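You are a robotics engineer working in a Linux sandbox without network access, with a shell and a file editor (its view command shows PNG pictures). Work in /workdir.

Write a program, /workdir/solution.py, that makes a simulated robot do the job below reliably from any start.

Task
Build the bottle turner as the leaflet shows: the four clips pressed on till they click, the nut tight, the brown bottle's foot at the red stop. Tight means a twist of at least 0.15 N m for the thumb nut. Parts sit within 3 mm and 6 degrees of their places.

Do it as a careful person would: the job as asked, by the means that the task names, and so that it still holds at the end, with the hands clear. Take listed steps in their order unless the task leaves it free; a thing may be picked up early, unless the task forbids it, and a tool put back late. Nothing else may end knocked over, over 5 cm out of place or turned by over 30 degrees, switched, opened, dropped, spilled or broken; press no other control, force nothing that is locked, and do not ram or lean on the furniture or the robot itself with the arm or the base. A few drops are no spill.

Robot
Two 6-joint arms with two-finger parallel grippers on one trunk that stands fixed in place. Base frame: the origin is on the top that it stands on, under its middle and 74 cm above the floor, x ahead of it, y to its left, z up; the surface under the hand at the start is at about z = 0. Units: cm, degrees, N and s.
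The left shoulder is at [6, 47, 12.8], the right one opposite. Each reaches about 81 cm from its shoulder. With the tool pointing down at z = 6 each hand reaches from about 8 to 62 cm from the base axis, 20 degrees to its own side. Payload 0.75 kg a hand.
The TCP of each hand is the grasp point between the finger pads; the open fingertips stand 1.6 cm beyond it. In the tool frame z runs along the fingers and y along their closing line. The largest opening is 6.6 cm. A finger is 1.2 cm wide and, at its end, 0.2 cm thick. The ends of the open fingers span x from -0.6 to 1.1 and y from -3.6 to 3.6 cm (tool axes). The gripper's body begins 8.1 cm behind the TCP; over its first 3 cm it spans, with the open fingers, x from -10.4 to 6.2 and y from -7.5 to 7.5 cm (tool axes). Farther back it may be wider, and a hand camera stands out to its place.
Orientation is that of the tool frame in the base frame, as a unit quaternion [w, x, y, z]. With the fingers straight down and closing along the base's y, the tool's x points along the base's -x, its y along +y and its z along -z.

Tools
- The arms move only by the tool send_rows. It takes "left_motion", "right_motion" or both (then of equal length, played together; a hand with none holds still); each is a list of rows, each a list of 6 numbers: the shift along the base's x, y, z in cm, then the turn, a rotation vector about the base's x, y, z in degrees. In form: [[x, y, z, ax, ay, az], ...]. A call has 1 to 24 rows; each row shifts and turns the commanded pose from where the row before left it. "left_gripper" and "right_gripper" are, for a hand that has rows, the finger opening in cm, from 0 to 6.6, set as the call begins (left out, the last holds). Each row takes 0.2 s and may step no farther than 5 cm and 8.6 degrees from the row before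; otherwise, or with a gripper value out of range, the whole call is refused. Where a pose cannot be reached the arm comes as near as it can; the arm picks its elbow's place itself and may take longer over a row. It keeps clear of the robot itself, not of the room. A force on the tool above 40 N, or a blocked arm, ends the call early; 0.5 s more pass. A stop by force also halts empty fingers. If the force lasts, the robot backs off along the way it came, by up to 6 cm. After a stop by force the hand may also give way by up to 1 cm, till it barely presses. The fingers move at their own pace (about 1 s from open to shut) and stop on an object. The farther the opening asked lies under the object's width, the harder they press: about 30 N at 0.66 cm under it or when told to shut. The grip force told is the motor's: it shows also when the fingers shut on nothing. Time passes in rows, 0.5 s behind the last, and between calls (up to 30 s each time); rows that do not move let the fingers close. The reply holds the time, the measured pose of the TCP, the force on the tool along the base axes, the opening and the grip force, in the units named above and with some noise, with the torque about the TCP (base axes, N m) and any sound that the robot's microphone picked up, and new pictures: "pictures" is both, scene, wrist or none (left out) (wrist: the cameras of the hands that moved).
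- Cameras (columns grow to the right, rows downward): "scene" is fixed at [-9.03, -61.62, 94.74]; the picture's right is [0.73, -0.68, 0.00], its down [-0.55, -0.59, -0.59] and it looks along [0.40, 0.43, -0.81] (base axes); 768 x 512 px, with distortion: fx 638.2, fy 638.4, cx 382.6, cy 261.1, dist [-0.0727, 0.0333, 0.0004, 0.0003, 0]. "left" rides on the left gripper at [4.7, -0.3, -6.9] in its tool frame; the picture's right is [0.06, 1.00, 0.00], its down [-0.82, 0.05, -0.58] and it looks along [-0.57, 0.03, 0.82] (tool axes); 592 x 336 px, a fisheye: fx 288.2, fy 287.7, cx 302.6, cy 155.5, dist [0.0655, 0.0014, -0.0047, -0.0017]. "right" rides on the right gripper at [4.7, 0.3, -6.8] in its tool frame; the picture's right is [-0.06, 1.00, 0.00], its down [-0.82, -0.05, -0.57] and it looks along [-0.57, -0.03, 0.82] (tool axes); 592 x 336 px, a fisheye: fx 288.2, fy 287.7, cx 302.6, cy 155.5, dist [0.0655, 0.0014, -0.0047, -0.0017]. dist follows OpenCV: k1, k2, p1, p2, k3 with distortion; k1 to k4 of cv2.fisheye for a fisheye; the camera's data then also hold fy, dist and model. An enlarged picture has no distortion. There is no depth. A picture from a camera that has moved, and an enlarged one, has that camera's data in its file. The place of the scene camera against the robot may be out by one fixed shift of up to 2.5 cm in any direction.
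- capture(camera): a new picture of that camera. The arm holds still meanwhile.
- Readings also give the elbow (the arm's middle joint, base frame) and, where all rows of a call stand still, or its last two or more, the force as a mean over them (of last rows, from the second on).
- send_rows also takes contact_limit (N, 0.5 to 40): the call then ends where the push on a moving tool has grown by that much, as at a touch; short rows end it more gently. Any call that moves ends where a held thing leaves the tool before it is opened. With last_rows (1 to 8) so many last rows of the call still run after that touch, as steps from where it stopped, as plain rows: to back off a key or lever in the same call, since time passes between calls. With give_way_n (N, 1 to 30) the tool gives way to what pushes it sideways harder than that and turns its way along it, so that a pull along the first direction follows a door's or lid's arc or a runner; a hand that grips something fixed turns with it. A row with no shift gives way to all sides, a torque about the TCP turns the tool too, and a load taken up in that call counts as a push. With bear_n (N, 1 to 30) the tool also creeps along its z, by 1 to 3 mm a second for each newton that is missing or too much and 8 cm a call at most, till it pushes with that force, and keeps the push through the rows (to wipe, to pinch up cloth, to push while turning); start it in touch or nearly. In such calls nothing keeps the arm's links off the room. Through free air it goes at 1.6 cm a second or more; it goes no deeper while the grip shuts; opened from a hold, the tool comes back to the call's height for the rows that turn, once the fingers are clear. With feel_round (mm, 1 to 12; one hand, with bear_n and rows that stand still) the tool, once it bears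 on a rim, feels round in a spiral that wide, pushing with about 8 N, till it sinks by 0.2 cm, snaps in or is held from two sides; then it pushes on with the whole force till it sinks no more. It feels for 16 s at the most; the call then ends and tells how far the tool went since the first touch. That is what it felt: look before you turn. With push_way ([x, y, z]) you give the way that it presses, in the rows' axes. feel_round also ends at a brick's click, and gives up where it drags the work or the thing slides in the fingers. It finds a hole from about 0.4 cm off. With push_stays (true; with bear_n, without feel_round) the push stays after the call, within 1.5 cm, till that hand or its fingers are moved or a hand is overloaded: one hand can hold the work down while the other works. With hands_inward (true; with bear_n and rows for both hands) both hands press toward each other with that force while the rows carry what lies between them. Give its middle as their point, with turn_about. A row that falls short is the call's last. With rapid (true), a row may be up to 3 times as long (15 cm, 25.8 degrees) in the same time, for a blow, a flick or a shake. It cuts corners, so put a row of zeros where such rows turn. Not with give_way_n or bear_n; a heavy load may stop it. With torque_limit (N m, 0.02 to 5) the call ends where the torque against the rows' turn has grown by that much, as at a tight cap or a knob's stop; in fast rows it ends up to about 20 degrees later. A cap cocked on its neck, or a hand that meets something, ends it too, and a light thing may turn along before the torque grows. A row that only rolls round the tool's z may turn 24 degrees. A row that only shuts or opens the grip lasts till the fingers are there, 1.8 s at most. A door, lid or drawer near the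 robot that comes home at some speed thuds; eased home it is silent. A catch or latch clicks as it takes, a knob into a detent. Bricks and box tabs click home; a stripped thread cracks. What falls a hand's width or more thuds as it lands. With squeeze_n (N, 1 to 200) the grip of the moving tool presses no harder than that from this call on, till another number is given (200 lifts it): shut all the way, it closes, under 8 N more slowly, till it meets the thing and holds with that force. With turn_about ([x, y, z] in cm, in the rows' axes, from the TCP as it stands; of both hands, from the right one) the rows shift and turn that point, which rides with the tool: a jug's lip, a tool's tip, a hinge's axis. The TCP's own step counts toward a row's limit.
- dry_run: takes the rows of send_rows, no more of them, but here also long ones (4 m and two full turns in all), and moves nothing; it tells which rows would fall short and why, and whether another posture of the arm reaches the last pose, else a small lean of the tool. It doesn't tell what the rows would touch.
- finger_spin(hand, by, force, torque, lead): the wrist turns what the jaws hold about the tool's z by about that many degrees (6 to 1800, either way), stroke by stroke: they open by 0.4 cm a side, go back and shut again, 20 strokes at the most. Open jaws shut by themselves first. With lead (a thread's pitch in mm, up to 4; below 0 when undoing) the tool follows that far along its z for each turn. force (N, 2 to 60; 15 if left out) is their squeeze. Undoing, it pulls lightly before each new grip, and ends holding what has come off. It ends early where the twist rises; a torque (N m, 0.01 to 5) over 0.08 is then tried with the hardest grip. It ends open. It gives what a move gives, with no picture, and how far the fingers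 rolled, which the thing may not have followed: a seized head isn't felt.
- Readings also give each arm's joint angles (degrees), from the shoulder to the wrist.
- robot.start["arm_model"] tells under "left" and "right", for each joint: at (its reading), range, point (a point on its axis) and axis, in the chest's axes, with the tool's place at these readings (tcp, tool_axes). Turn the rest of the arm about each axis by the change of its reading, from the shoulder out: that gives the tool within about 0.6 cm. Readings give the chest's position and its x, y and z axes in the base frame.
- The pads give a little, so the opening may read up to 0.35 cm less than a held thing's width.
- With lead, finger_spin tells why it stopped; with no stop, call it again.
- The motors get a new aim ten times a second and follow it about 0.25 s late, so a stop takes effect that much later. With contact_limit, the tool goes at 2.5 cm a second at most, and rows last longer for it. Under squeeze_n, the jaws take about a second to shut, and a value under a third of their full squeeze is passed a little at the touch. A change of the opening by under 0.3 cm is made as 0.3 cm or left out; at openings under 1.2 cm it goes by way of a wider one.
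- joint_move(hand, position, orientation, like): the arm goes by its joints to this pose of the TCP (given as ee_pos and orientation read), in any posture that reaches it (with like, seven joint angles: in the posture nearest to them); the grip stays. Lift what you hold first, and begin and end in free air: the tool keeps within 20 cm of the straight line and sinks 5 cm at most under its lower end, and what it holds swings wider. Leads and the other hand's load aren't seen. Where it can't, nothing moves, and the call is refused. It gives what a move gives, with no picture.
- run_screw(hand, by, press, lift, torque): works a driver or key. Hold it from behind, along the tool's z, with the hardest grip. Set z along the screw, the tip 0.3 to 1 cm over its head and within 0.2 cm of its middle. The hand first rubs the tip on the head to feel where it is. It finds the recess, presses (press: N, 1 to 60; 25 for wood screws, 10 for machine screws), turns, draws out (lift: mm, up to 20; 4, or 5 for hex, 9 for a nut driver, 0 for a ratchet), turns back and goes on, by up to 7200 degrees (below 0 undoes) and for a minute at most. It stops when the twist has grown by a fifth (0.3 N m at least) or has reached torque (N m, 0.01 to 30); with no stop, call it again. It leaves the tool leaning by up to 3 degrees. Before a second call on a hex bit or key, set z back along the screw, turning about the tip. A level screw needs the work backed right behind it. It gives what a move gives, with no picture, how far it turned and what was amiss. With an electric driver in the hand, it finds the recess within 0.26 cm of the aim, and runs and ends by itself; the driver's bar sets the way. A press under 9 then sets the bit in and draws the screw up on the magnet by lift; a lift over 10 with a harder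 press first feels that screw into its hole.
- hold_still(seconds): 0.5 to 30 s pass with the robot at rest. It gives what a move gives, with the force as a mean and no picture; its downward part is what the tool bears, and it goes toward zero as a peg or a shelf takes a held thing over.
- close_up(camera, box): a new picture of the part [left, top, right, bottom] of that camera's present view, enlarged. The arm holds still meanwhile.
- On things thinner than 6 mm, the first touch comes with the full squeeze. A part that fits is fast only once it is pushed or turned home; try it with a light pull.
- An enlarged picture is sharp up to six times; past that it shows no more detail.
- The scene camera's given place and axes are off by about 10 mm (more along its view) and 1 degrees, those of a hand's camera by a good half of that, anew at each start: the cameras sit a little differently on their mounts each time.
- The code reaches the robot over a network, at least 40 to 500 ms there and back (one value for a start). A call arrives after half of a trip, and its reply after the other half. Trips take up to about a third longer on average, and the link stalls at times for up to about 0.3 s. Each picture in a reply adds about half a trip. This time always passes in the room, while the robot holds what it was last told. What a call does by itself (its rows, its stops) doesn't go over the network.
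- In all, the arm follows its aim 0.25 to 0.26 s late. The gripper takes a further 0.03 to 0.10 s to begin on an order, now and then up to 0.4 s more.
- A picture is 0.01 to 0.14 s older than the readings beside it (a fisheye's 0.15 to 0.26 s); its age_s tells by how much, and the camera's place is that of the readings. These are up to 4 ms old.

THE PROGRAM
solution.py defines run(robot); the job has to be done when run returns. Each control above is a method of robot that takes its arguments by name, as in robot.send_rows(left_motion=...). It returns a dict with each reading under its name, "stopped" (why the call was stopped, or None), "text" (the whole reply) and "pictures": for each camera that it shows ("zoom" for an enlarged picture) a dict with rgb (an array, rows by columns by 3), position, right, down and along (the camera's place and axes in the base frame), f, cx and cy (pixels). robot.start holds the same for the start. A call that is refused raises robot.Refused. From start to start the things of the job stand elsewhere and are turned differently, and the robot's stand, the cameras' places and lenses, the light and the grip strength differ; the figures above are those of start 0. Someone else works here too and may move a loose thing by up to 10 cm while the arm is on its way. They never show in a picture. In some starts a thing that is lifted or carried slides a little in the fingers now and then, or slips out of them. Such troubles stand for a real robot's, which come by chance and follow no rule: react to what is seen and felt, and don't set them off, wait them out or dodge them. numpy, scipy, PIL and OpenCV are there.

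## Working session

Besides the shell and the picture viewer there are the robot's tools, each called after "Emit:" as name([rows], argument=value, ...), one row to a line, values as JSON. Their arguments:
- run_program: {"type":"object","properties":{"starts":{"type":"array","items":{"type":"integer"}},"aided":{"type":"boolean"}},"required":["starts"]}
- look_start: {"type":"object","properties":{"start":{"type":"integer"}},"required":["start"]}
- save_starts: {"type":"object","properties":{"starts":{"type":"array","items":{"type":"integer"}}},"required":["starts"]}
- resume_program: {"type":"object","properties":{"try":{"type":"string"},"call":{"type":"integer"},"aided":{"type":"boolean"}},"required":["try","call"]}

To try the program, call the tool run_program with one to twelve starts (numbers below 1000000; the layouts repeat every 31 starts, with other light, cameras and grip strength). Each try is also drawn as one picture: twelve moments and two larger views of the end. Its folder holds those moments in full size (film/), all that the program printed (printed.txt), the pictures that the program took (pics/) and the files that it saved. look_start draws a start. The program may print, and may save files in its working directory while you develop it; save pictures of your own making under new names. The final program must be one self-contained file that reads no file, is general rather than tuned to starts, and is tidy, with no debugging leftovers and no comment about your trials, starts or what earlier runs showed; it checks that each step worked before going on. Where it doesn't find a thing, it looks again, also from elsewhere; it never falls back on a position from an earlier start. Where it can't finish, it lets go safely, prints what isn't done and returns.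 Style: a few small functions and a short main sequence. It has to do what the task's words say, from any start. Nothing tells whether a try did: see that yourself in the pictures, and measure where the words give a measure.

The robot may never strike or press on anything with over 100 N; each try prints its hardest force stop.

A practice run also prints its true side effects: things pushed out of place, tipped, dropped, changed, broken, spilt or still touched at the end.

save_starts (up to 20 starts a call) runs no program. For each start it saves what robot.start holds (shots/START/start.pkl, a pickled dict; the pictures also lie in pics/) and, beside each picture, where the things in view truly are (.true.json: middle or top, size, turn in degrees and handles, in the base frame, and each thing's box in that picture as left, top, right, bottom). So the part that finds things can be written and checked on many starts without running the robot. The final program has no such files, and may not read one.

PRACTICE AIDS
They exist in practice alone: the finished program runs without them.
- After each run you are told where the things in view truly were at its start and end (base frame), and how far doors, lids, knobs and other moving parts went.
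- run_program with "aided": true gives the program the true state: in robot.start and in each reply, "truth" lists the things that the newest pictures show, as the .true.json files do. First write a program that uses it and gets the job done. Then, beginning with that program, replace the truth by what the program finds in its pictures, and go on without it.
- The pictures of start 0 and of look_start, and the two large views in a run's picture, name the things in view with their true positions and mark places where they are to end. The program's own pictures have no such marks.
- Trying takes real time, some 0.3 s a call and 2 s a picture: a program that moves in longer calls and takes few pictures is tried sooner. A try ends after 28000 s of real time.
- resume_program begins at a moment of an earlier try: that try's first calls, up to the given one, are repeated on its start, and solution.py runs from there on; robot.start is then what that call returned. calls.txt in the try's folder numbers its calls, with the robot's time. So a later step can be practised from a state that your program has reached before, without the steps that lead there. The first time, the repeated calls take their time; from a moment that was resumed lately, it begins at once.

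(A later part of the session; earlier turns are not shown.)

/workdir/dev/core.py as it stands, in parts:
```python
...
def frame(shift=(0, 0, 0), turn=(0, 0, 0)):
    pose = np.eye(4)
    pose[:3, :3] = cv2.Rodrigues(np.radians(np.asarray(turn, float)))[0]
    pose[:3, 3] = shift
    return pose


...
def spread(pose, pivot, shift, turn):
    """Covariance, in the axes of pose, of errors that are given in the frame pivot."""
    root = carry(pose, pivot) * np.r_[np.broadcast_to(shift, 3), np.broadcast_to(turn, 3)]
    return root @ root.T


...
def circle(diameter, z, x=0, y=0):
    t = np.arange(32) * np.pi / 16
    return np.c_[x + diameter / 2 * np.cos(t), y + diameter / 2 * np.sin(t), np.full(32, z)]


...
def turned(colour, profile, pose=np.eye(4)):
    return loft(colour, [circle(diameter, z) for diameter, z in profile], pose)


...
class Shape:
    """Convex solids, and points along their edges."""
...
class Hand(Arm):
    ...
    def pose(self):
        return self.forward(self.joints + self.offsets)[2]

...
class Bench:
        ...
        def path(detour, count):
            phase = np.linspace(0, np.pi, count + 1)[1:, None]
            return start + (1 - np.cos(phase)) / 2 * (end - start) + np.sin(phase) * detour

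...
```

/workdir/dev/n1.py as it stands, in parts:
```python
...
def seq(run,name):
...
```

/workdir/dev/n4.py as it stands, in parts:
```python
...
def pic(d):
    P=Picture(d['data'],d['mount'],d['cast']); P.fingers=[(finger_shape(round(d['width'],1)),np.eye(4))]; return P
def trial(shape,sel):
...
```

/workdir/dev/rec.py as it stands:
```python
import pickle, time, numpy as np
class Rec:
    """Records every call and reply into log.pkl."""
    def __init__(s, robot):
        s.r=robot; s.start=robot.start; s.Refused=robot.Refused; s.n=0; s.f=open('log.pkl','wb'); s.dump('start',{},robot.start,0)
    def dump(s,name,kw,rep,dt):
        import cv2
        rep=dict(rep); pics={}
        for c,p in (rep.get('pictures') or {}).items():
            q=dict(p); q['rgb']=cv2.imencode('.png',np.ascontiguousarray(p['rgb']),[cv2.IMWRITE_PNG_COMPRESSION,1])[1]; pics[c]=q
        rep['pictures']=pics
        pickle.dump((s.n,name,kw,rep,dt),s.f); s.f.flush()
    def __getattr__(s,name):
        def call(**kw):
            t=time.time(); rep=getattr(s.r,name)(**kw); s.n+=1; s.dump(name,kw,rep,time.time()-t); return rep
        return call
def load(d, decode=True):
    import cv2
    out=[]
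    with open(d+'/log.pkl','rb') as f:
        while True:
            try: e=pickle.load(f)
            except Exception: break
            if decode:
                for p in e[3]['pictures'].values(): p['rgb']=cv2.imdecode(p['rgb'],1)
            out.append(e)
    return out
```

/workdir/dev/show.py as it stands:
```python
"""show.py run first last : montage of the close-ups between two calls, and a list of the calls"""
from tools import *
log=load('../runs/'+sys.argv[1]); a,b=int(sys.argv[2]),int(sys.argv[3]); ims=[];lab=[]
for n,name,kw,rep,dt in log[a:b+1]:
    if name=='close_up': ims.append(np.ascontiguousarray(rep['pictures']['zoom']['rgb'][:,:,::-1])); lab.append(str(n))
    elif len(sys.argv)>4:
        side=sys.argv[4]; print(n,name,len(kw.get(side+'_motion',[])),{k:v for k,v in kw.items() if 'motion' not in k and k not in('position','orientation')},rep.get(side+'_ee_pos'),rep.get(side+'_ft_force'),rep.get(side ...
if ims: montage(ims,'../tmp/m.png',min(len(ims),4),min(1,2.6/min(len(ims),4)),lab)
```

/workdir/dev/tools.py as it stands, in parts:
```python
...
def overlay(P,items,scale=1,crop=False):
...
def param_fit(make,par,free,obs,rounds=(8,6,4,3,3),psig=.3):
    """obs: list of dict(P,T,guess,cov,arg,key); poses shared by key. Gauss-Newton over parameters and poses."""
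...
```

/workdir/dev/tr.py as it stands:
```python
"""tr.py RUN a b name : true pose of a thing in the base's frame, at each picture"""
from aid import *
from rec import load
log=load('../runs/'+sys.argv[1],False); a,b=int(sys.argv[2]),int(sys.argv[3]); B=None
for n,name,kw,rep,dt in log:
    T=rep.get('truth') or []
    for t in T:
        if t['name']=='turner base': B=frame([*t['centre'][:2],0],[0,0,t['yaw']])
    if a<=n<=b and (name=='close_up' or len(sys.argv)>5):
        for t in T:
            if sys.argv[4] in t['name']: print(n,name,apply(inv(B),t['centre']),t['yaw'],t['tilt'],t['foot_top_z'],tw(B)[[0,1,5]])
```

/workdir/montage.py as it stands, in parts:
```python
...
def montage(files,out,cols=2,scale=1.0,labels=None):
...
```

```bash
cd /workdir/dev; cat > n5.py <<'E'
from n4 import *
def make(p,a=None):
    return Shape(.15,turned('brass2',[(p['d0'],0),(p['d1'],p['h1']),(p['d2'],p['h2'])]),turned("",[(p['c'],p['h2']),(p['c'],p['ch']),(0.7,p['ch']+.13)]),rim("any",circle(p['c'],p['ch']-.04)))
def make(p,a=None):
    return Shape(.15,turned('brass2',[(p['d0'],0),(p['d1'],p['h1'])]),turned("",[(p['c'],p['h1']),(p['c'],p['ch']),(0.7,p['ch']+.13)]),rim("any",circle(p['c'],p['ch']-.04)))
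par=dict(d0=2.55,d1=2.52,h1=1.35,c=1.36,ch=1.74); S=make(par); obs=[]
for d in D:
    P=pic(d); cov=spread(d['hold'],frame(PAD),(.15,.08,.15),(1,2,1.5)); f=fit(P,S,d['hold'],cov,P.fingers); d['P']=P; d['f']=f
    obs.append(dict(P=P,T=f.pose,guess=f.pose,cov=cov,key='%s %d'%(d['run'],d['n']),covers=P.fingers))
last=None
for d in D:
    if d['run']!=last: print('\n',d['run'][4:],end=' '); last=d['run']
    print('%s%.2f'%(np.round(d['f'].pose[[0,2],3],2),d['f'].score),end=' ')
print()
param_fit(make,par,['d0','h1','c','ch'],obs,rounds=(3,3,3))
sel=[d for d in D if (d['run'][-2:],d['n']) in (('79',657),('79',659),('79',661),('25',648),('25',653),('25',655),('84',720),('84',722),('88',678))]
montage([overlay(d['P'],[(S,d['f'].pose,d['P'].fingers)],4,400) for d in sel],'../tmp/m.png',3,1,['%s %d'%(d['run'][-2:],d['n']) for d in sel])
E
time python3 n5.py
```

```text
 start25 [0.94 1.72]0.78 [1.23 1.95]0.77 [1.24 1.93]0.74 [1.16 2.07]0.74 [0.76 1.92]0.71 [0.76 1.91]0.59 [0.77 1.93]0.72 [0.75 1.94]0.75 
 start4 [0.66 1.77]0.66 [0.66 1.78]0.75 [0.66 1.77]0.77 [0.67 1.77]0.71 
 start42 [0.05 1.94]0.80 [0.06 1.93]0.80 [0.06 1.92]0.80 [0.08 1.89]0.80 
 start5 [-0.14  1.98]0.77 [0.11 1.92]0.80 [0.13 1.9 ]0.80 [0.12 1.9 ]0.80 [0.12 1.91]0.81 
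 start52 [0.5 1.9]0.78 [0.51 1.88]0.77 [0.51 1.88]0.79 [0.5 1.9]0.78 
 start62 [0.07 1.91]0.76 [0.07 1.89]0.76 [0.06 1.9 ]0.75 [0.04 1.9 ]0.76 
 start70 [0.57 1.9 ]0.78 [0.59 1.86]0.77 [0.58 1.87]0.80 [0.58 1.87]0.81 
 start72 [-0.17  1.71]0.70 [-0.16  1.72]0.72 [-0.16  1.72]0.70 [-0.13  1.74]0.74 
 start74 [0.83 1.82]0.75 [0.84 1.81]0.78 [0.84 1.81]0.79 [0.87 1.77]0.77 
 start77 [0.46 2.  ]0.77 [0.46 2.  ]0.79 [0.45 2.  ]0.78 [0.45 1.98]0.76 
 start79 [0.83 1.99]0.71 [0.83 1.93]0.70 [0.84 1.92]0.74 [0.85 1.92]0.72 
 start80 [0.91 1.61]0.77 [0.92 1.61]0.74 [0.94 1.57]0.74 [0.93 1.61]0.79 
 start82 [0.57 1.83]0.76 [0.57 1.83]0.82 [0.58 1.82]0.80 [0.57 1.73]0.80 
 start84 [0.06 2.03]0.78 [0.35 1.88]0.73 [0.35 1.88]0.73 [0.36 1.87]0.74 [0.43 1.84]0.76 
 start86 [0.38 1.84]0.78 [0.38 1.83]0.78 [0.39 1.82]0.78 [0.39 1.82]0.77 
 start88 [0.65 1.65]0.69 [0.65 1.63]0.68 [0.66 1.62]0.69 [0.66 1.61]0.71 
median res 0.21 {'d0': '2.573+-0.006', 'h1': '1.322+-0.004', 'c': '1.315+-0.003', 'ch': '1.718+-0.005'}
real	0m5.326s
user	0m5.405s
sys	0m1.026s
```

View /workdir/tmp/m.png

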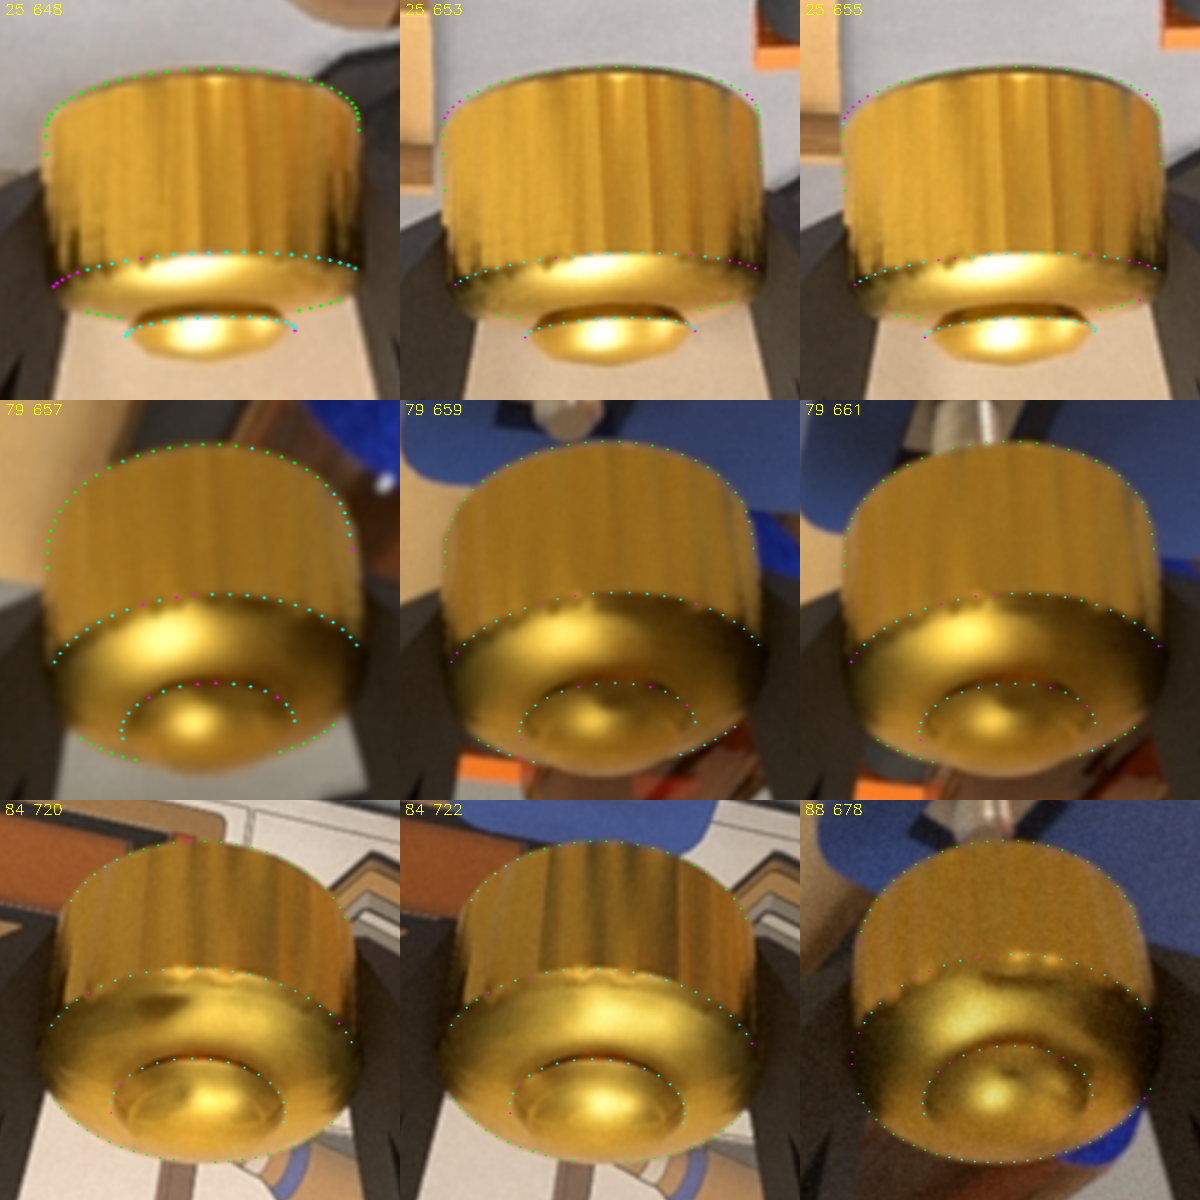

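```bash
cd /workdir/dev; cat > n6.py <<'E'
from n4 import *
def make(p,a=None):
    return Shape(.15,turned('brass2',[(p['d']-2*p['c0'],0),(p['d'],p['c1']),(p['d1'],p['h1'])]),
       turned("brass2",[(p['c']*.8,p['ch']-.15),(p['c'],p['ch']),(p['c']*.75,p['ch']+p['r']*.66),(p['c']*.3,p['ch']+p['r'])]))
def make2(p,a=None):
    return Shape(.15,turned('brass2',[(p['d']-2*p['c0'],0),(p['d'],p['c1']),(p['d1'],p['h1'])]),
       turned("",[(p['c'],p['h1']),(p['c'],p['ch']),(p['c']*.5,p['ch']+.2)]),rim('any',circle(p['c'],p['ch'])))
for mk_,par,free in ((make,dict(d=2.6,c0=.08,c1=.08,d1=2.55,h1=1.32,c=1.32,ch=1.65,r=.25),['c0','c1','d1','h1','c','ch','r']),(make2,dict(d=2.6,c0=.08,c1=.08,d1=2.55,h1=1.32,c=1.32,ch=1.7),['c0','c1','d1','h1','c','ch'])):
  for it in range(2):
    S=mk_(par); obs=[]
    for d in D:
        P=pic(d); cov=spread(d['hold'],frame(PAD),(.15,.08,.15),(1,2,1.5)); f=fit(P,S,d['hold'],cov,P.fingers); d['P']=P; d['f']=f
        obs.append(dict(P=P,T=f.pose,guess=f.pose,cov=cov,key='%s %d'%(d['run'],d['n']),covers=P.fingers))
    print('score',np.mean([d['f'].score for d in D]))
    param_fit(mk_,par,free,obs,rounds=(3,3,3),psig=.05)
  S=mk_(par); R=trial(S,D); sp=np.ptp(R[:,:,0],axis=1); print('spread mean %.3f p90 %.3f max %.2f; score %.2f min %.2f; bias %.2f'%(sp.mean(),np.percentile(sp,90),sp.max(),R[:,:,1].mean(),R[:,:,1].min(),R[:,1,0].mean()))
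  if mk_ is make:
    sel=[d for d in D if (d['run'][-2:],d['n']) in (('79',657),('79',659),('79',661),('25',648),('25',653),('25',655),('84',720),('84',722),('88',678))]
    montage([overlay(d['P'],[(S,d['f'].pose,d['P'].fingers)],4,400) for d in sel],'../tmp/m.png',3,1,['%s %d'%(d['run'][-2:],d['n']) for d in sel])
E
time python3 n6.py
```

```text
score 0.7009794785883485
median res 0.32 {'c0': '0.039+-0.012', 'c1': '0.046+-0.012', 'd1': '2.528+-0.006', 'h1': '1.332+-0.010', 'c': '1.320+-0.004', 'ch': '1.677+-0.011', 'r': '0.230+-0.006'}
score 0.7172434216769643
median res 0.29 {'c0': '0.020+-0.011', 'c1': '0.023+-0.011', 'd1': '2.528+-0.006', 'h1': '1.328+-0.010', 'c': '1.319+-0.004', 'ch': '1.683+-0.010', 'r': '0.225+-0.006'}
spread mean 0.023 p90 0.040 max 0.10; score 0.72 min 0.61; bias -0.01
score 0.7340578257626719
median res 0.23 {'c0': '0.041+-0.012', 'c1': '0.046+-0.011', 'd1': '2.526+-0.005', 'h1': '1.340+-0.010', 'c': '1.315+-0.004', 'ch': '1.697+-0.010'}
score 0.7631666447435002
median res 0.23 {'c0': '0.024+-0.012', 'c1': '0.025+-0.010', 'd1': '2.526+-0.005', 'h1': '1.336+-0.010', 'c': '1.315+-0.004', 'ch': '1.696+-0.010'}
spread mean 0.031 p90 0.041 max 0.30; score 0.76 min 0.53; bias 0.00
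real	0m33.045s
user	0m35.745s
sys	0m1.238s
```

View /workdir/tmp/m.png

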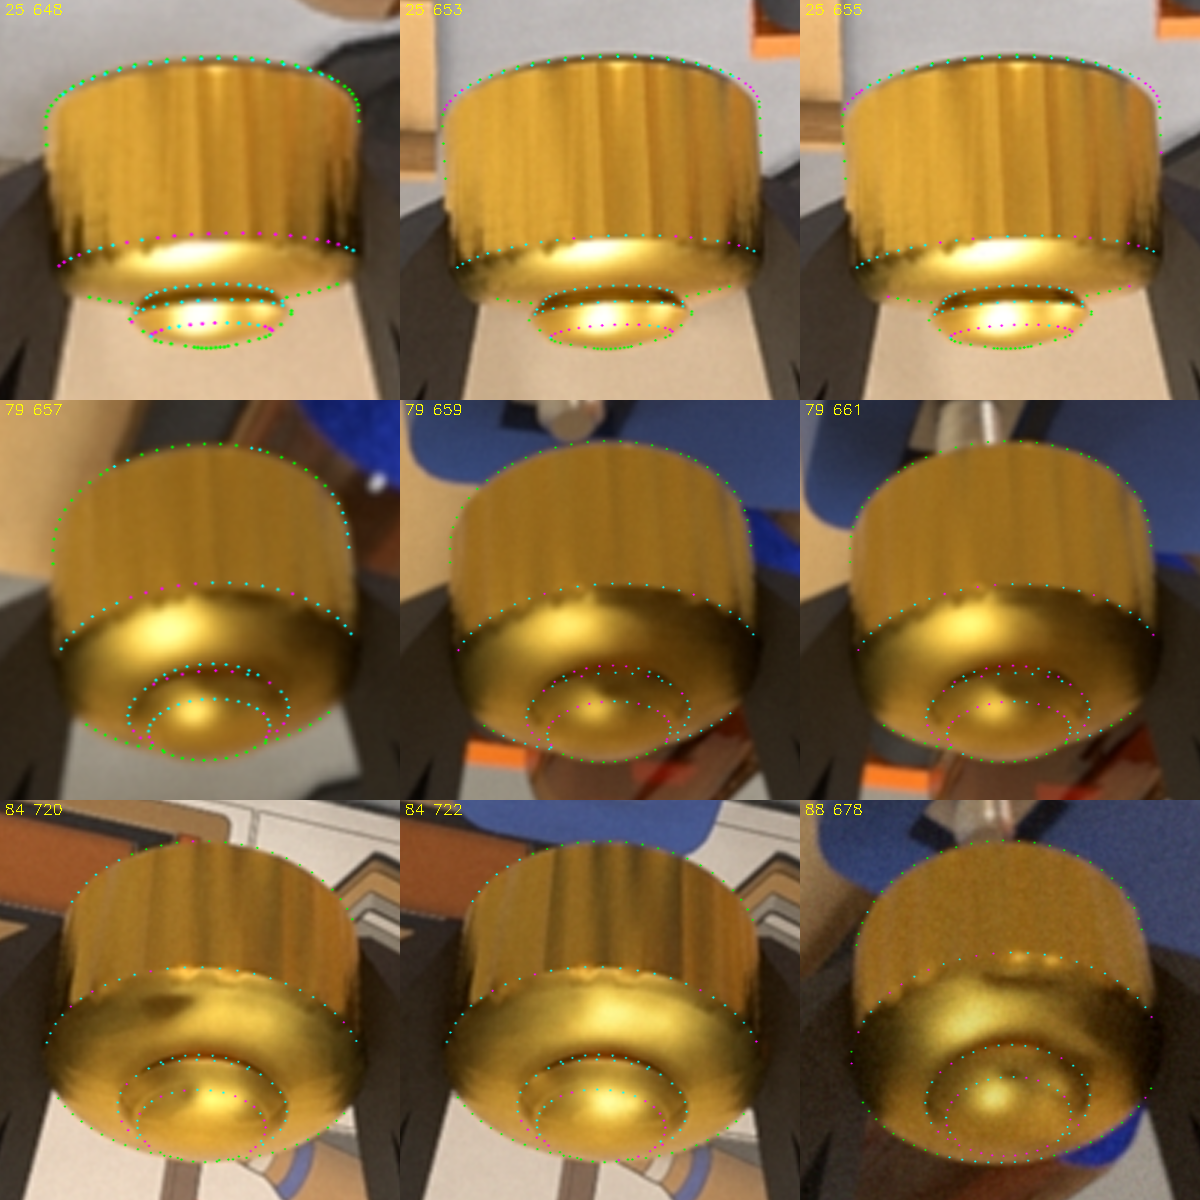

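```bash
cd /workdir/dev; cat > n7.py <<'E'
from n4 import *
def lens(a,c,z):
    f=np.radians(np.arange(-66,80,22)); k=np.hypot(a*np.cos(f),c*np.sin(f)); return list(zip(2*a*a*np.cos(f)/k,z+c*c*np.sin(f)/k))
def make(p,a=None):
    return Shape(.15,turned('brass2',[(p['d'],0),(p['d1'],p['h1'])]),turned("brass2",lens(p['c']/2,p['r'],p['ch'])))
if __name__=='__main__':
    par=dict(d=2.58,d1=2.53,h1=1.32,c=1.32,ch=1.66,r=.24)
    for it in range(2):
        S=make(par); obs=[]
        for d in D:
            P=pic(d); cov=spread(d['hold'],frame(PAD),(.15,.08,.15),(1,2,1.5)); f=fit(P,S,d['hold'],cov,P.fingers)
            obs.append(dict(P=P,T=f.pose,guess=f.pose,cov=cov,key='%s %d'%(d['run'],d['n']),covers=P.fingers,s=f.score))
        print('score',np.mean([o['s'] for o in obs])); param_fit(make,par,['d1','h1','c','ch','r'],obs,rounds=(3,3,3),psig=.05)
    S=make(par); R=trial(S,D); sp=np.ptp(R[:,:,0],axis=1); print('spread mean %.3f p90 %.3f max %.2f; score %.2f min %.2f; bias %.2f'%(sp.mean(),np.percentile(sp,90),sp.max(),R[:,:,1].mean(),R[:,:,1].min(),R[:,1,0].mean()))
    for name,shape in (('thumb nut',S),('thumb nut',NUT.shape),('clip',CLIP.shape),('bearing block',BLOCK.shape)):
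        Z=[]
        for run in sorted(os.path.basename(r) for r in glob.glob('../runs/03[68]_*'))[:None if 'nut' in name else 6]:
            for P in seq(run,name):
                g=P.fits[0][1]
                if P.force<10 and abs(g[2,3])<.5 and P.fits[0][2]>.55 and np.linalg.norm(P.pose[:3,3]-g[:3,3])<(14 if 'block' not in name else 16):
                    cov=spread(g,frame(g[:3,3]),.4,.3); f=fit(P,shape,g,cov); Z.append((f.pose[2,3],P.pose[2,3],f.score))
        Z=np.array(Z); print(name,len(Z),'z %.3f +- %.3f (sd %.2f) height %.1f score %.2f'%(Z[:,0].mean(),Z[:,0].std()/len(Z)**.5,Z[:,0].std(),Z[:,1].mean(),Z[:,2].mean()))
E
time python3 n7.py
```

```text
score 0.7118523458551972
median res 0.34 {'d1': '2.528+-0.005', 'h1': '1.320+-0.004', 'c': '1.316+-0.003', 'ch': '1.662+-0.005', 'r': '0.234+-0.002'}
score 0.7121972330972183
median res 0.34 {'d1': '2.527+-0.005', 'h1': '1.318+-0.004', 'c': '1.315+-0.003', 'ch': '1.662+-0.005', 'r': '0.231+-0.002'}
spread mean 0.030 p90 0.053 max 0.23; score 0.71 min 0.55; bias -0.03
thumb nut 19 z -0.010 +- 0.023 (sd 0.10) height 10.3 score 0.74
thumb nut 19 z -0.025 +- 0.023 (sd 0.10) height 10.3 score 0.76
clip 26 z -0.110 +- 0.011 (sd 0.05) height 10.6 score 0.64
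bearing block 24 z 0.071 +- 0.016 (sd 0.08) height 13.3 score 0.81
real	1m1.209s
user	0m58.687s
sys	0m4.860s
```

```bash
cd /workdir; grep -H -B3 "LOST" runs/*/out.txt | sed -E 's/ +/ /g; s/\[ /[/g; s/\b0\././g; s/runs.//; s/out.txt//' | cut -c1-220; cat dev/slides.py dev/jumps.py; cd dev; python3 jumps.py '03[68]*' | cut -c1-200
```

```text
038_start72/- settle 1 [-.01 -.06 -.05]
038_start72/- settle 1 [-.07 -.02 -. ]
038_start72/-grip 2.7 [-.01 -.08 .01 -.12 .14 .01]
038_start72/:LOST roller [40.35 37.85 6.49] stopped in row 6 (left hand): the held thing left the tool; the commanded pose is now the measured one 
--
038_start88/- settle 1 [-.05 -.1 -.11]
038_start88/- settle 1 [.09 .04 -.08]
038_start88/-grip 2.69 [.02 .1 .08 -.31 .27 -.11]
038_start88/:LOST roller [53.64 39.05 6.44] stopped in row 6 (left hand): the held thing left the tool; the commanded pose is now the measured one 
import sys,re,glob,numpy as np
for pat in sys.argv[1:]:
  for d in sorted(glob.glob('/workdir/runs/'+pat)):
    out=[];k=None;first=False;n=0
    for l in open(d+'/out.txt'):
        if l.startswith('== take'): k=l.split(' cost')[0].split()[-2]
        if l.startswith('grip'): first=True;n+=1
        if l.startswith('LOST'): out.append('LOST '+k)
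        if l.startswith('held') and first:
            first=False; v=[np.array(x.split(),float) for x in re.findall(r'\[(.*?)\]',l)]; s=[float(x) for x in l.split()[1:3]]
            g=v[0]+(v[1] if len(v)>1 and s[1]>s[0]+.07 else 0)
            if np.linalg.norm(g[:3])>.4 or abs(g[3:]).max()>3.5: out.append('%s(%.1f,%.0f)'%(k,np.linalg.norm(g[:3]),abs(g[3:]).max()))
    print(d.split('/')[-1],n,' '.join(out))
import sys,glob,numpy as np
from rec import load
for pat in sys.argv[1:]:
  for d in sorted(glob.glob('/workdir/runs/'+pat)):
    try: L=load(d,False)
    except Exception: continue
    first={};out=[];rep_done=set()
    for t in L[0][3].get('truth') or []: first.setdefault(t['name'],[]).append(np.array(t['centre']))
    for n,name,kw,rep,dt in L:
        for t in rep.get('truth') or []:
            c=np.array(t['centre']); F=first.get(t['name'])
            if F is None: continue
            dd=min(np.linalg.norm(c-f) for f in F); f=min(F,key=lambda f:np.linalg.norm(c-f))
            if dd>1 and dd<13 and abs(c[2]-f[2])<.2 and (t['name'],tuple(c.round())) not in rep_done:
                rep_done.add((t['name'],tuple(c.round()))); out.append('%d %s %s->%s'%(n,t['name'],f[:2],c[:2]))
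    print(d.split('/')[-1],len(L),'; '.join(out[:5]))
036_start25 882 431 bearing clip [20.2 35.5]->[16.6 27.1]
036_start4 1159 446 bearing clip [11.2 26.5]->[16.5 27.2]; 458 bearing clip [11.2 26.5]->[16.6 27.2]; 643 catch pan [ 13.8 -14.9]->[15.7 -8.7]
036_start42 856 
036_start5 988 464 bearing clip [26.5 21.1]->[24.2  9. ]
036_start52 837 
036_start9 438 
038_start62 833 424 bearing clip [17.  14.8]->[24.3  9. ]
038_start70 828 
038_start72 903 493 bearing clip [18.6 28.4]->[15.4 26.9]
038_start74 880 
038_start76 1171 
038_start77 890 
038_start79 1068 357 bearing clip [31.  36.9]->[29.5 44.3]; 422 bearing clip [18.4 27.1]->[15.4 26.9]
038_start80 690 
038_start82 820 357 bearing clip [22.6 35.2]->[22.7 41.8]; 425 bearing clip [22.6 35.2]->[24.6 36.2]
038_start84 912 410 bearing clip [21.3 42.2]->[23.9 36.1]
038_start86 786 
038_start88 878 335 bearing clip [12.7 23.3]->[19.5 26.9]; 350 bearing clip [12.7 23.3]->[19.4 27. ]; 443 bearing clip [12.7 23.3]->[23.8 27.1]
```

```bash
cd /workdir; for s in 74 77 84 88; do echo "--- $s"; grep -n -B7 -A2 "Setback" runs/038_start$s/out.txt | grep -v "settle\|SAVED" | sed -E 's/ +/ /g; s/\[ /[/g; s/\b0\././g' | cut -c1-150; done
```

```text
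--- 74
537-held .70 .70 1013 [-.01 -. . -.12 .01 .03] 
538-base 1.00 1.00 .09 .34 [-.07 .08 .06 .41 .04 .29]
539-in [-.28 .07 .14 .2 .29 .01]
540-base 1.00 .99 .21 .08 [-.09 -.05 .13 .4 .05 .46]
541-final .47 .49 916 [-.25 -.06 .3 -.33 -.62 1.55]
542-base .98 .97 .33 .03 [-.05 -.05 -.01 .36 .13 .23]
543-final .62 .60 916 [-.49 .02 .12 .8 -.09 .6 ]
544:Setback: the bottle didn't stay in its place.
545-== take bottle left cost .0 lean 0 5.8 6.6 [30.69 5.63 8.92] 765.9 566
546-see .59 .55 973 [-.02 -.21 -.33 -.62 -.02 -.48]
--- 77
380-base 1.00 .99 .20 .03 [.16 -.39 -.1 -.03 .02 -.26]
381-host .00 .00 0 .09 [. . . . . .]
382- hover [-1.86 -.33 2.63 .7 -1.17 .26]
383-held .58 .58 346 [. . -.01 -.02 -.12 .04] 
384-base .99 .96 .20 .11 [.22 -.51 .61 -.91 -.45 -.17]
385-host .95 .78 115 .04 [-.09 -.05 .07 3.66 -.92 -.75]
386- hover [-2.33 -.84 -1.46 -.84 2.61 .02]
387:Setback: the hand was held up on its way.
388-== insert clip effort inf 419
389-== set down clip [16. -9. .]
390-held .58 .58 342 [-.01 -. .02 .03 .29 .11] 
392- sink 0 [.1 .18 .61 .24 -.45 .01] [.1, 2.1, 2.3] 
393- sink 0 [-.03 .14 .3 .08 -.27 -.1 ] [1.5, -4.1, 3.3] 
394- sink 0 [.01 .14 .07 .08 -.11 -.1 ] [-4.0, 14.7, -1.3] 
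395:Setback: the clip needs another grip.
396-== take clip right cost .9 lean 0 2.9 4.5 [16. -9. .] 768.4 430
397-see .94 .69 254 [.31 .45 .01 .27 -.04 -.08]
--
640-== take thumb nut right cost .4 lean 6 2.5 4.1 [24.01 -56.61 . ] 1235.2 680
641-see .69 .67 232 [-.58 -.15 -.17 -.08 .18 -.62]
643-see .77 .72 279 [-.02 .03 .06 -.11 -.11 .22]
646-grip .0 [-.01 .01 -. -.15 -.06 -.27]
647:Setback: the fingers missed the thumb nut.
648-== take thumb nut right cost 1.3 lean 0 2.5 4.1 [23.41 -56.73 -.1 ] 1259.5 691
649-see .00 .00 222 [. . -. . -. .]
650:Setback: the thumb nut isn't where it was.
651-scan 0 right 57.01 [66]
652-== take thumb nut right cost .3 lean 6 2.5 4.1 [29.72 -55.49 . ] 1275.2 698
--- 84
547-held .59 .59 744 [-.14 .19 .03 .62 .09 .79] 
548-base 1.00 1.00 .05 .35 [-.04 -. . -. .02 -.16]
549-held .58 .57 733 [. -. -. -.12 .19 -.64] 
550-base 1.00 1.00 .07 .35 [-.08 -. -.02 . .05 -.19]
551-held .59 .59 744 [-. . . .06 -.03 .21] 
552-base .55 .58 .07 .18 [.03 -.02 -.04 . -.07 -.54]
553-base? left (np.float64(.97), 774, array([34.53, 11.33, .02, .12, -.16, -88.74]))
554:Setback: the base isn't where it was.
555-== insert bottle effort .3 581
556-held .59 .59 706 [-. -. -.02 .12 .36 .01] 
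--- 88
212-see .98 .97 667 [.04 .14 -.09 -.04 -.02 .15]
214-see .99 .97 770 [.07 -.04 .29 -.19 -.07 .01]
217-grip 2.69 [.02 .1 .08 -.31 .27 -.11]
218-LOST roller [53.64 39.05 6.44] stopped in row 6 (left hand): the held thing left the tool; the commanded pose is now the measured one 
219:Setback: the roller slipped out of the fingers.
220-scan 0 left 66.5 [89]
221-== take roller left cost .4 lean 0 2.8 4.4 [53.34 38.95 2.3 ] 417.0 250
--
299- press 16 [.01 .04 -.04] [.19 .18 .22] [-6.3, 3.7, 10.4] 
300- press 22 [-.06 .15 -.13] [.48 -.15 -.56] [2.8, -1.8, 9.3] heard: snap
302-== take clip left cost 2.1 lean 12 2.9 4.5 [12.46 23.08 . ] 528.8 331
303-see .78 .63 280 [.22 .2 -.1 .01 -. .53]
305-see .00 .00 359 [. . . . . .]
306:Setback: the clip isn't where it was.
307-scan 0 left 66.5 [76, 72, 73]
308-== take clip left cost 2.1 lean 12 2.9 4.5 [19.41 26.96 . ] 544.8 340
--
448-host .02 .43 46 .03 [-. -. . .19 -.21 -.04]
449-base .99 .95 .17 .01 [. -.03 -.01 .03 .04 -.01]
450-host .41 .58 70 .02 [. . .01 .27 -.22 -.2 ]
451- touch [.15 -.11 .11 -.34 -.05 .13]
452- press 8 [-.05 -.13 . ] [-.31 .19 .1 ] [.0, -.6, 2.4] 
453- press 16 [.02 .1 -.06] [-.22 .25 .18] [.4, -.6, 15.3] 
454- press 22 [-.18 -.62 -.06] [-1.05 .18 .17] [.2, 1.4, 4.8] 
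455:Setback: a clip didn't click.
456-== press right cost 1.0 lean 12 494
457-base .98 .94 .19 .02 [.03 .05 .06 .17 -.02 .05]
```

```bash
cd /workdir; sed -n 362,388p runs/038_start77/out.txt | sed -E 's/ +/ /g; s/\[ /[/g; s/\b0\././g' | cut -c1-150; cd dev; python3 show.py 038_start77 404 419 left | cut -c1-260; python3 tr.py 038_start74 556 590 bottle;  python3 tr.py 038_start74 556 590 peg | tail -3
```

```text
 settle 1 [.1 -.01 -.05]
grip 2.77 [. .1 .06 -.14 .14 -.23]
== insert clip effort 1.8 386
held .57 .61 348 [.09 -.09 -.12 -.01 -7.14 .07] [-. -.03 -.01 -.89 -.03 -.12]
base 1.00 .99 .28 .11 [.03 -.07 -.06 -.23 -.03 -.03]
host .00 .00 0 .13 [. . . . . .]
held .59 .59 346 [-.03 -.01 .03 -.04 -.72 .05] 
base 1.00 .95 .17 .06 [-.18 .1 .11 -.03 -.1 .31]
host .00 .00 0 .10 [. . . . . .]
held .64 .64 246 [. -.01 -.01 -.07 .02 -.06] 
base .95 .95 .48 .03 [.18 -.01 -.09 -.24 -.17 -.32]
host .00 .00 0 .09 [. . . . . .]
held .59 .59 346 [-.01 .01 . -.18 -.12 -.02] 
base 1.00 .99 .08 .08 [-.02 -.11 -.06 -.13 .1 .13]
host .00 .00 0 .12 [. . . . . .]
base? right (np.float64(.94), 1018, array([36. , -6.62, .05, .12, -.45, -81.77]))
 hover [-1.8 -.48 1.89 -.05 .43 .35]
held .58 .58 346 [. . -.01 -.12 -.19 -.18] 
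base 1.00 .99 .20 .03 [.16 -.39 -.1 -.03 .02 -.26]
host .00 .00 0 .09 [. . . . . .]
 hover [-1.86 -.33 2.63 .7 -1.17 .26]
held .58 .58 346 [. . -.01 -.02 -.12 .04] 
base .99 .96 .20 .11 [.22 -.51 .61 -.91 -.45 -.17]
host .95 .78 115 .04 [-.09 -.05 .07 3.66 -.92 -.75]
 hover [-2.33 -.84 -1.46 -.84 2.61 .02]
Setback: the hand was held up on its way.
== insert clip effort inf 419
404 send_rows 0 {} [32.55, 38.27, 25.11] [5.2, -1.7, 0.8] 2.77  
406 joint_move 0 {'hand': 'right', 'like': [57.5, 5.6, 0.0, 76.5, -6.8, 92.9, 44.9]} [32.53, 38.29, 25.12] [4.0, -1.7, 1.1] 2.77  
407 send_rows 0 {} [32.5, 38.32, 25.14] [3.8, -1.7, 0.6] 2.77  
408 joint_move 0 {'hand': 'left', 'like': [17.3, -16.5, 0.0, 103.0, 1.3, 90.9, 0.3]} [32.54, 38.3, 25.14] [-1.6, 0.3, -0.6] 2.77  
409 send_rows 24 {} [33.31, 24.23, 31.04] [-5.7, 4.3, -7.0] 2.77  
410 send_rows 24 {} [31.01, -8.41, 15.38] [-5.7, 12.5, -2.3] 2.77  
411 send_rows 5 {} [30.87, -9.88, 11.45] [-3.7, 9.9, -0.9] 2.77  
412 send_rows 4 {} [31.0, -10.25, 9.72] [0.4, -0.7, 0.0] 2.77  
414 send_rows 4 {} [31.26, -10.47, 10.38] [1.3, 0.8, 4.7] 2.77  
416 send_rows 4 {} [30.61, -10.5, 6.97] [0.7, -0.3, -2.5] 2.77  
417 send_rows 5 {} [30.84, -10.67, 10.41] [1.4, -2.8, -2.7] 2.77  
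418 send_rows 4 {} [31.03, -10.69, 10.04] [-2.8, 8.9, 1.8] 2.77  
419 send_rows 7 {} [30.29, -9.4, 16.16] [-2.3, 4.9, -2.1] 2.77  
559 close_up [-0.6  -1.85  8.8 ] -84.0 2 [5.8, 11.8] [ 32.5   5.6 -84. ]
562 close_up [-0.61 -1.95  8.8 ] -83.0 2 [5.7, 11.8] [ 32.5   5.6 -84. ]
565 close_up [-0.61 -1.95  8.8 ] -83.0 2 [5.7, 11.8] [ 32.5   5.6 -84. ]
573 close_up [-0.61 -1.95  8.8 ] -83.0 2 [5.7, 11.8] [ 32.5   5.6 -84. ]
575 close_up [-0.61 -1.95  8.8 ] -83.0 2 [5.7, 11.8] [ 32.5   5.6 -84. ]
582 close_up [ 1.24 -1.64 16.6 ] -83.0 2 [13.5, 19.7] [ 32.5   5.6 -84. ]
585 close_up [ 1.3   2.78 16.9 ] -83.0 3 [13.8, 20.1] [ 32.5   5.6 -84. ]
588 close_up [ 1.36 -6.18 16.2 ] -83.0 3 [12.8, 19.6] [ 32.5   5.6 -84. ]
582 close_up [-10.98  -2.06   5.4 ] 154.0 0 [1.2, 9.6] [ 32.5   5.6 -84. ]
585 close_up [-10.98  -2.06   5.4 ] 154.0 0 [1.2, 9.6] [ 32.5   5.6 -84. ]
588 close_up [-10.98  -2.06   5.4 ] 154.0 0 [1.2, 9.6] [ 32.5   5.6 -84. ]
```

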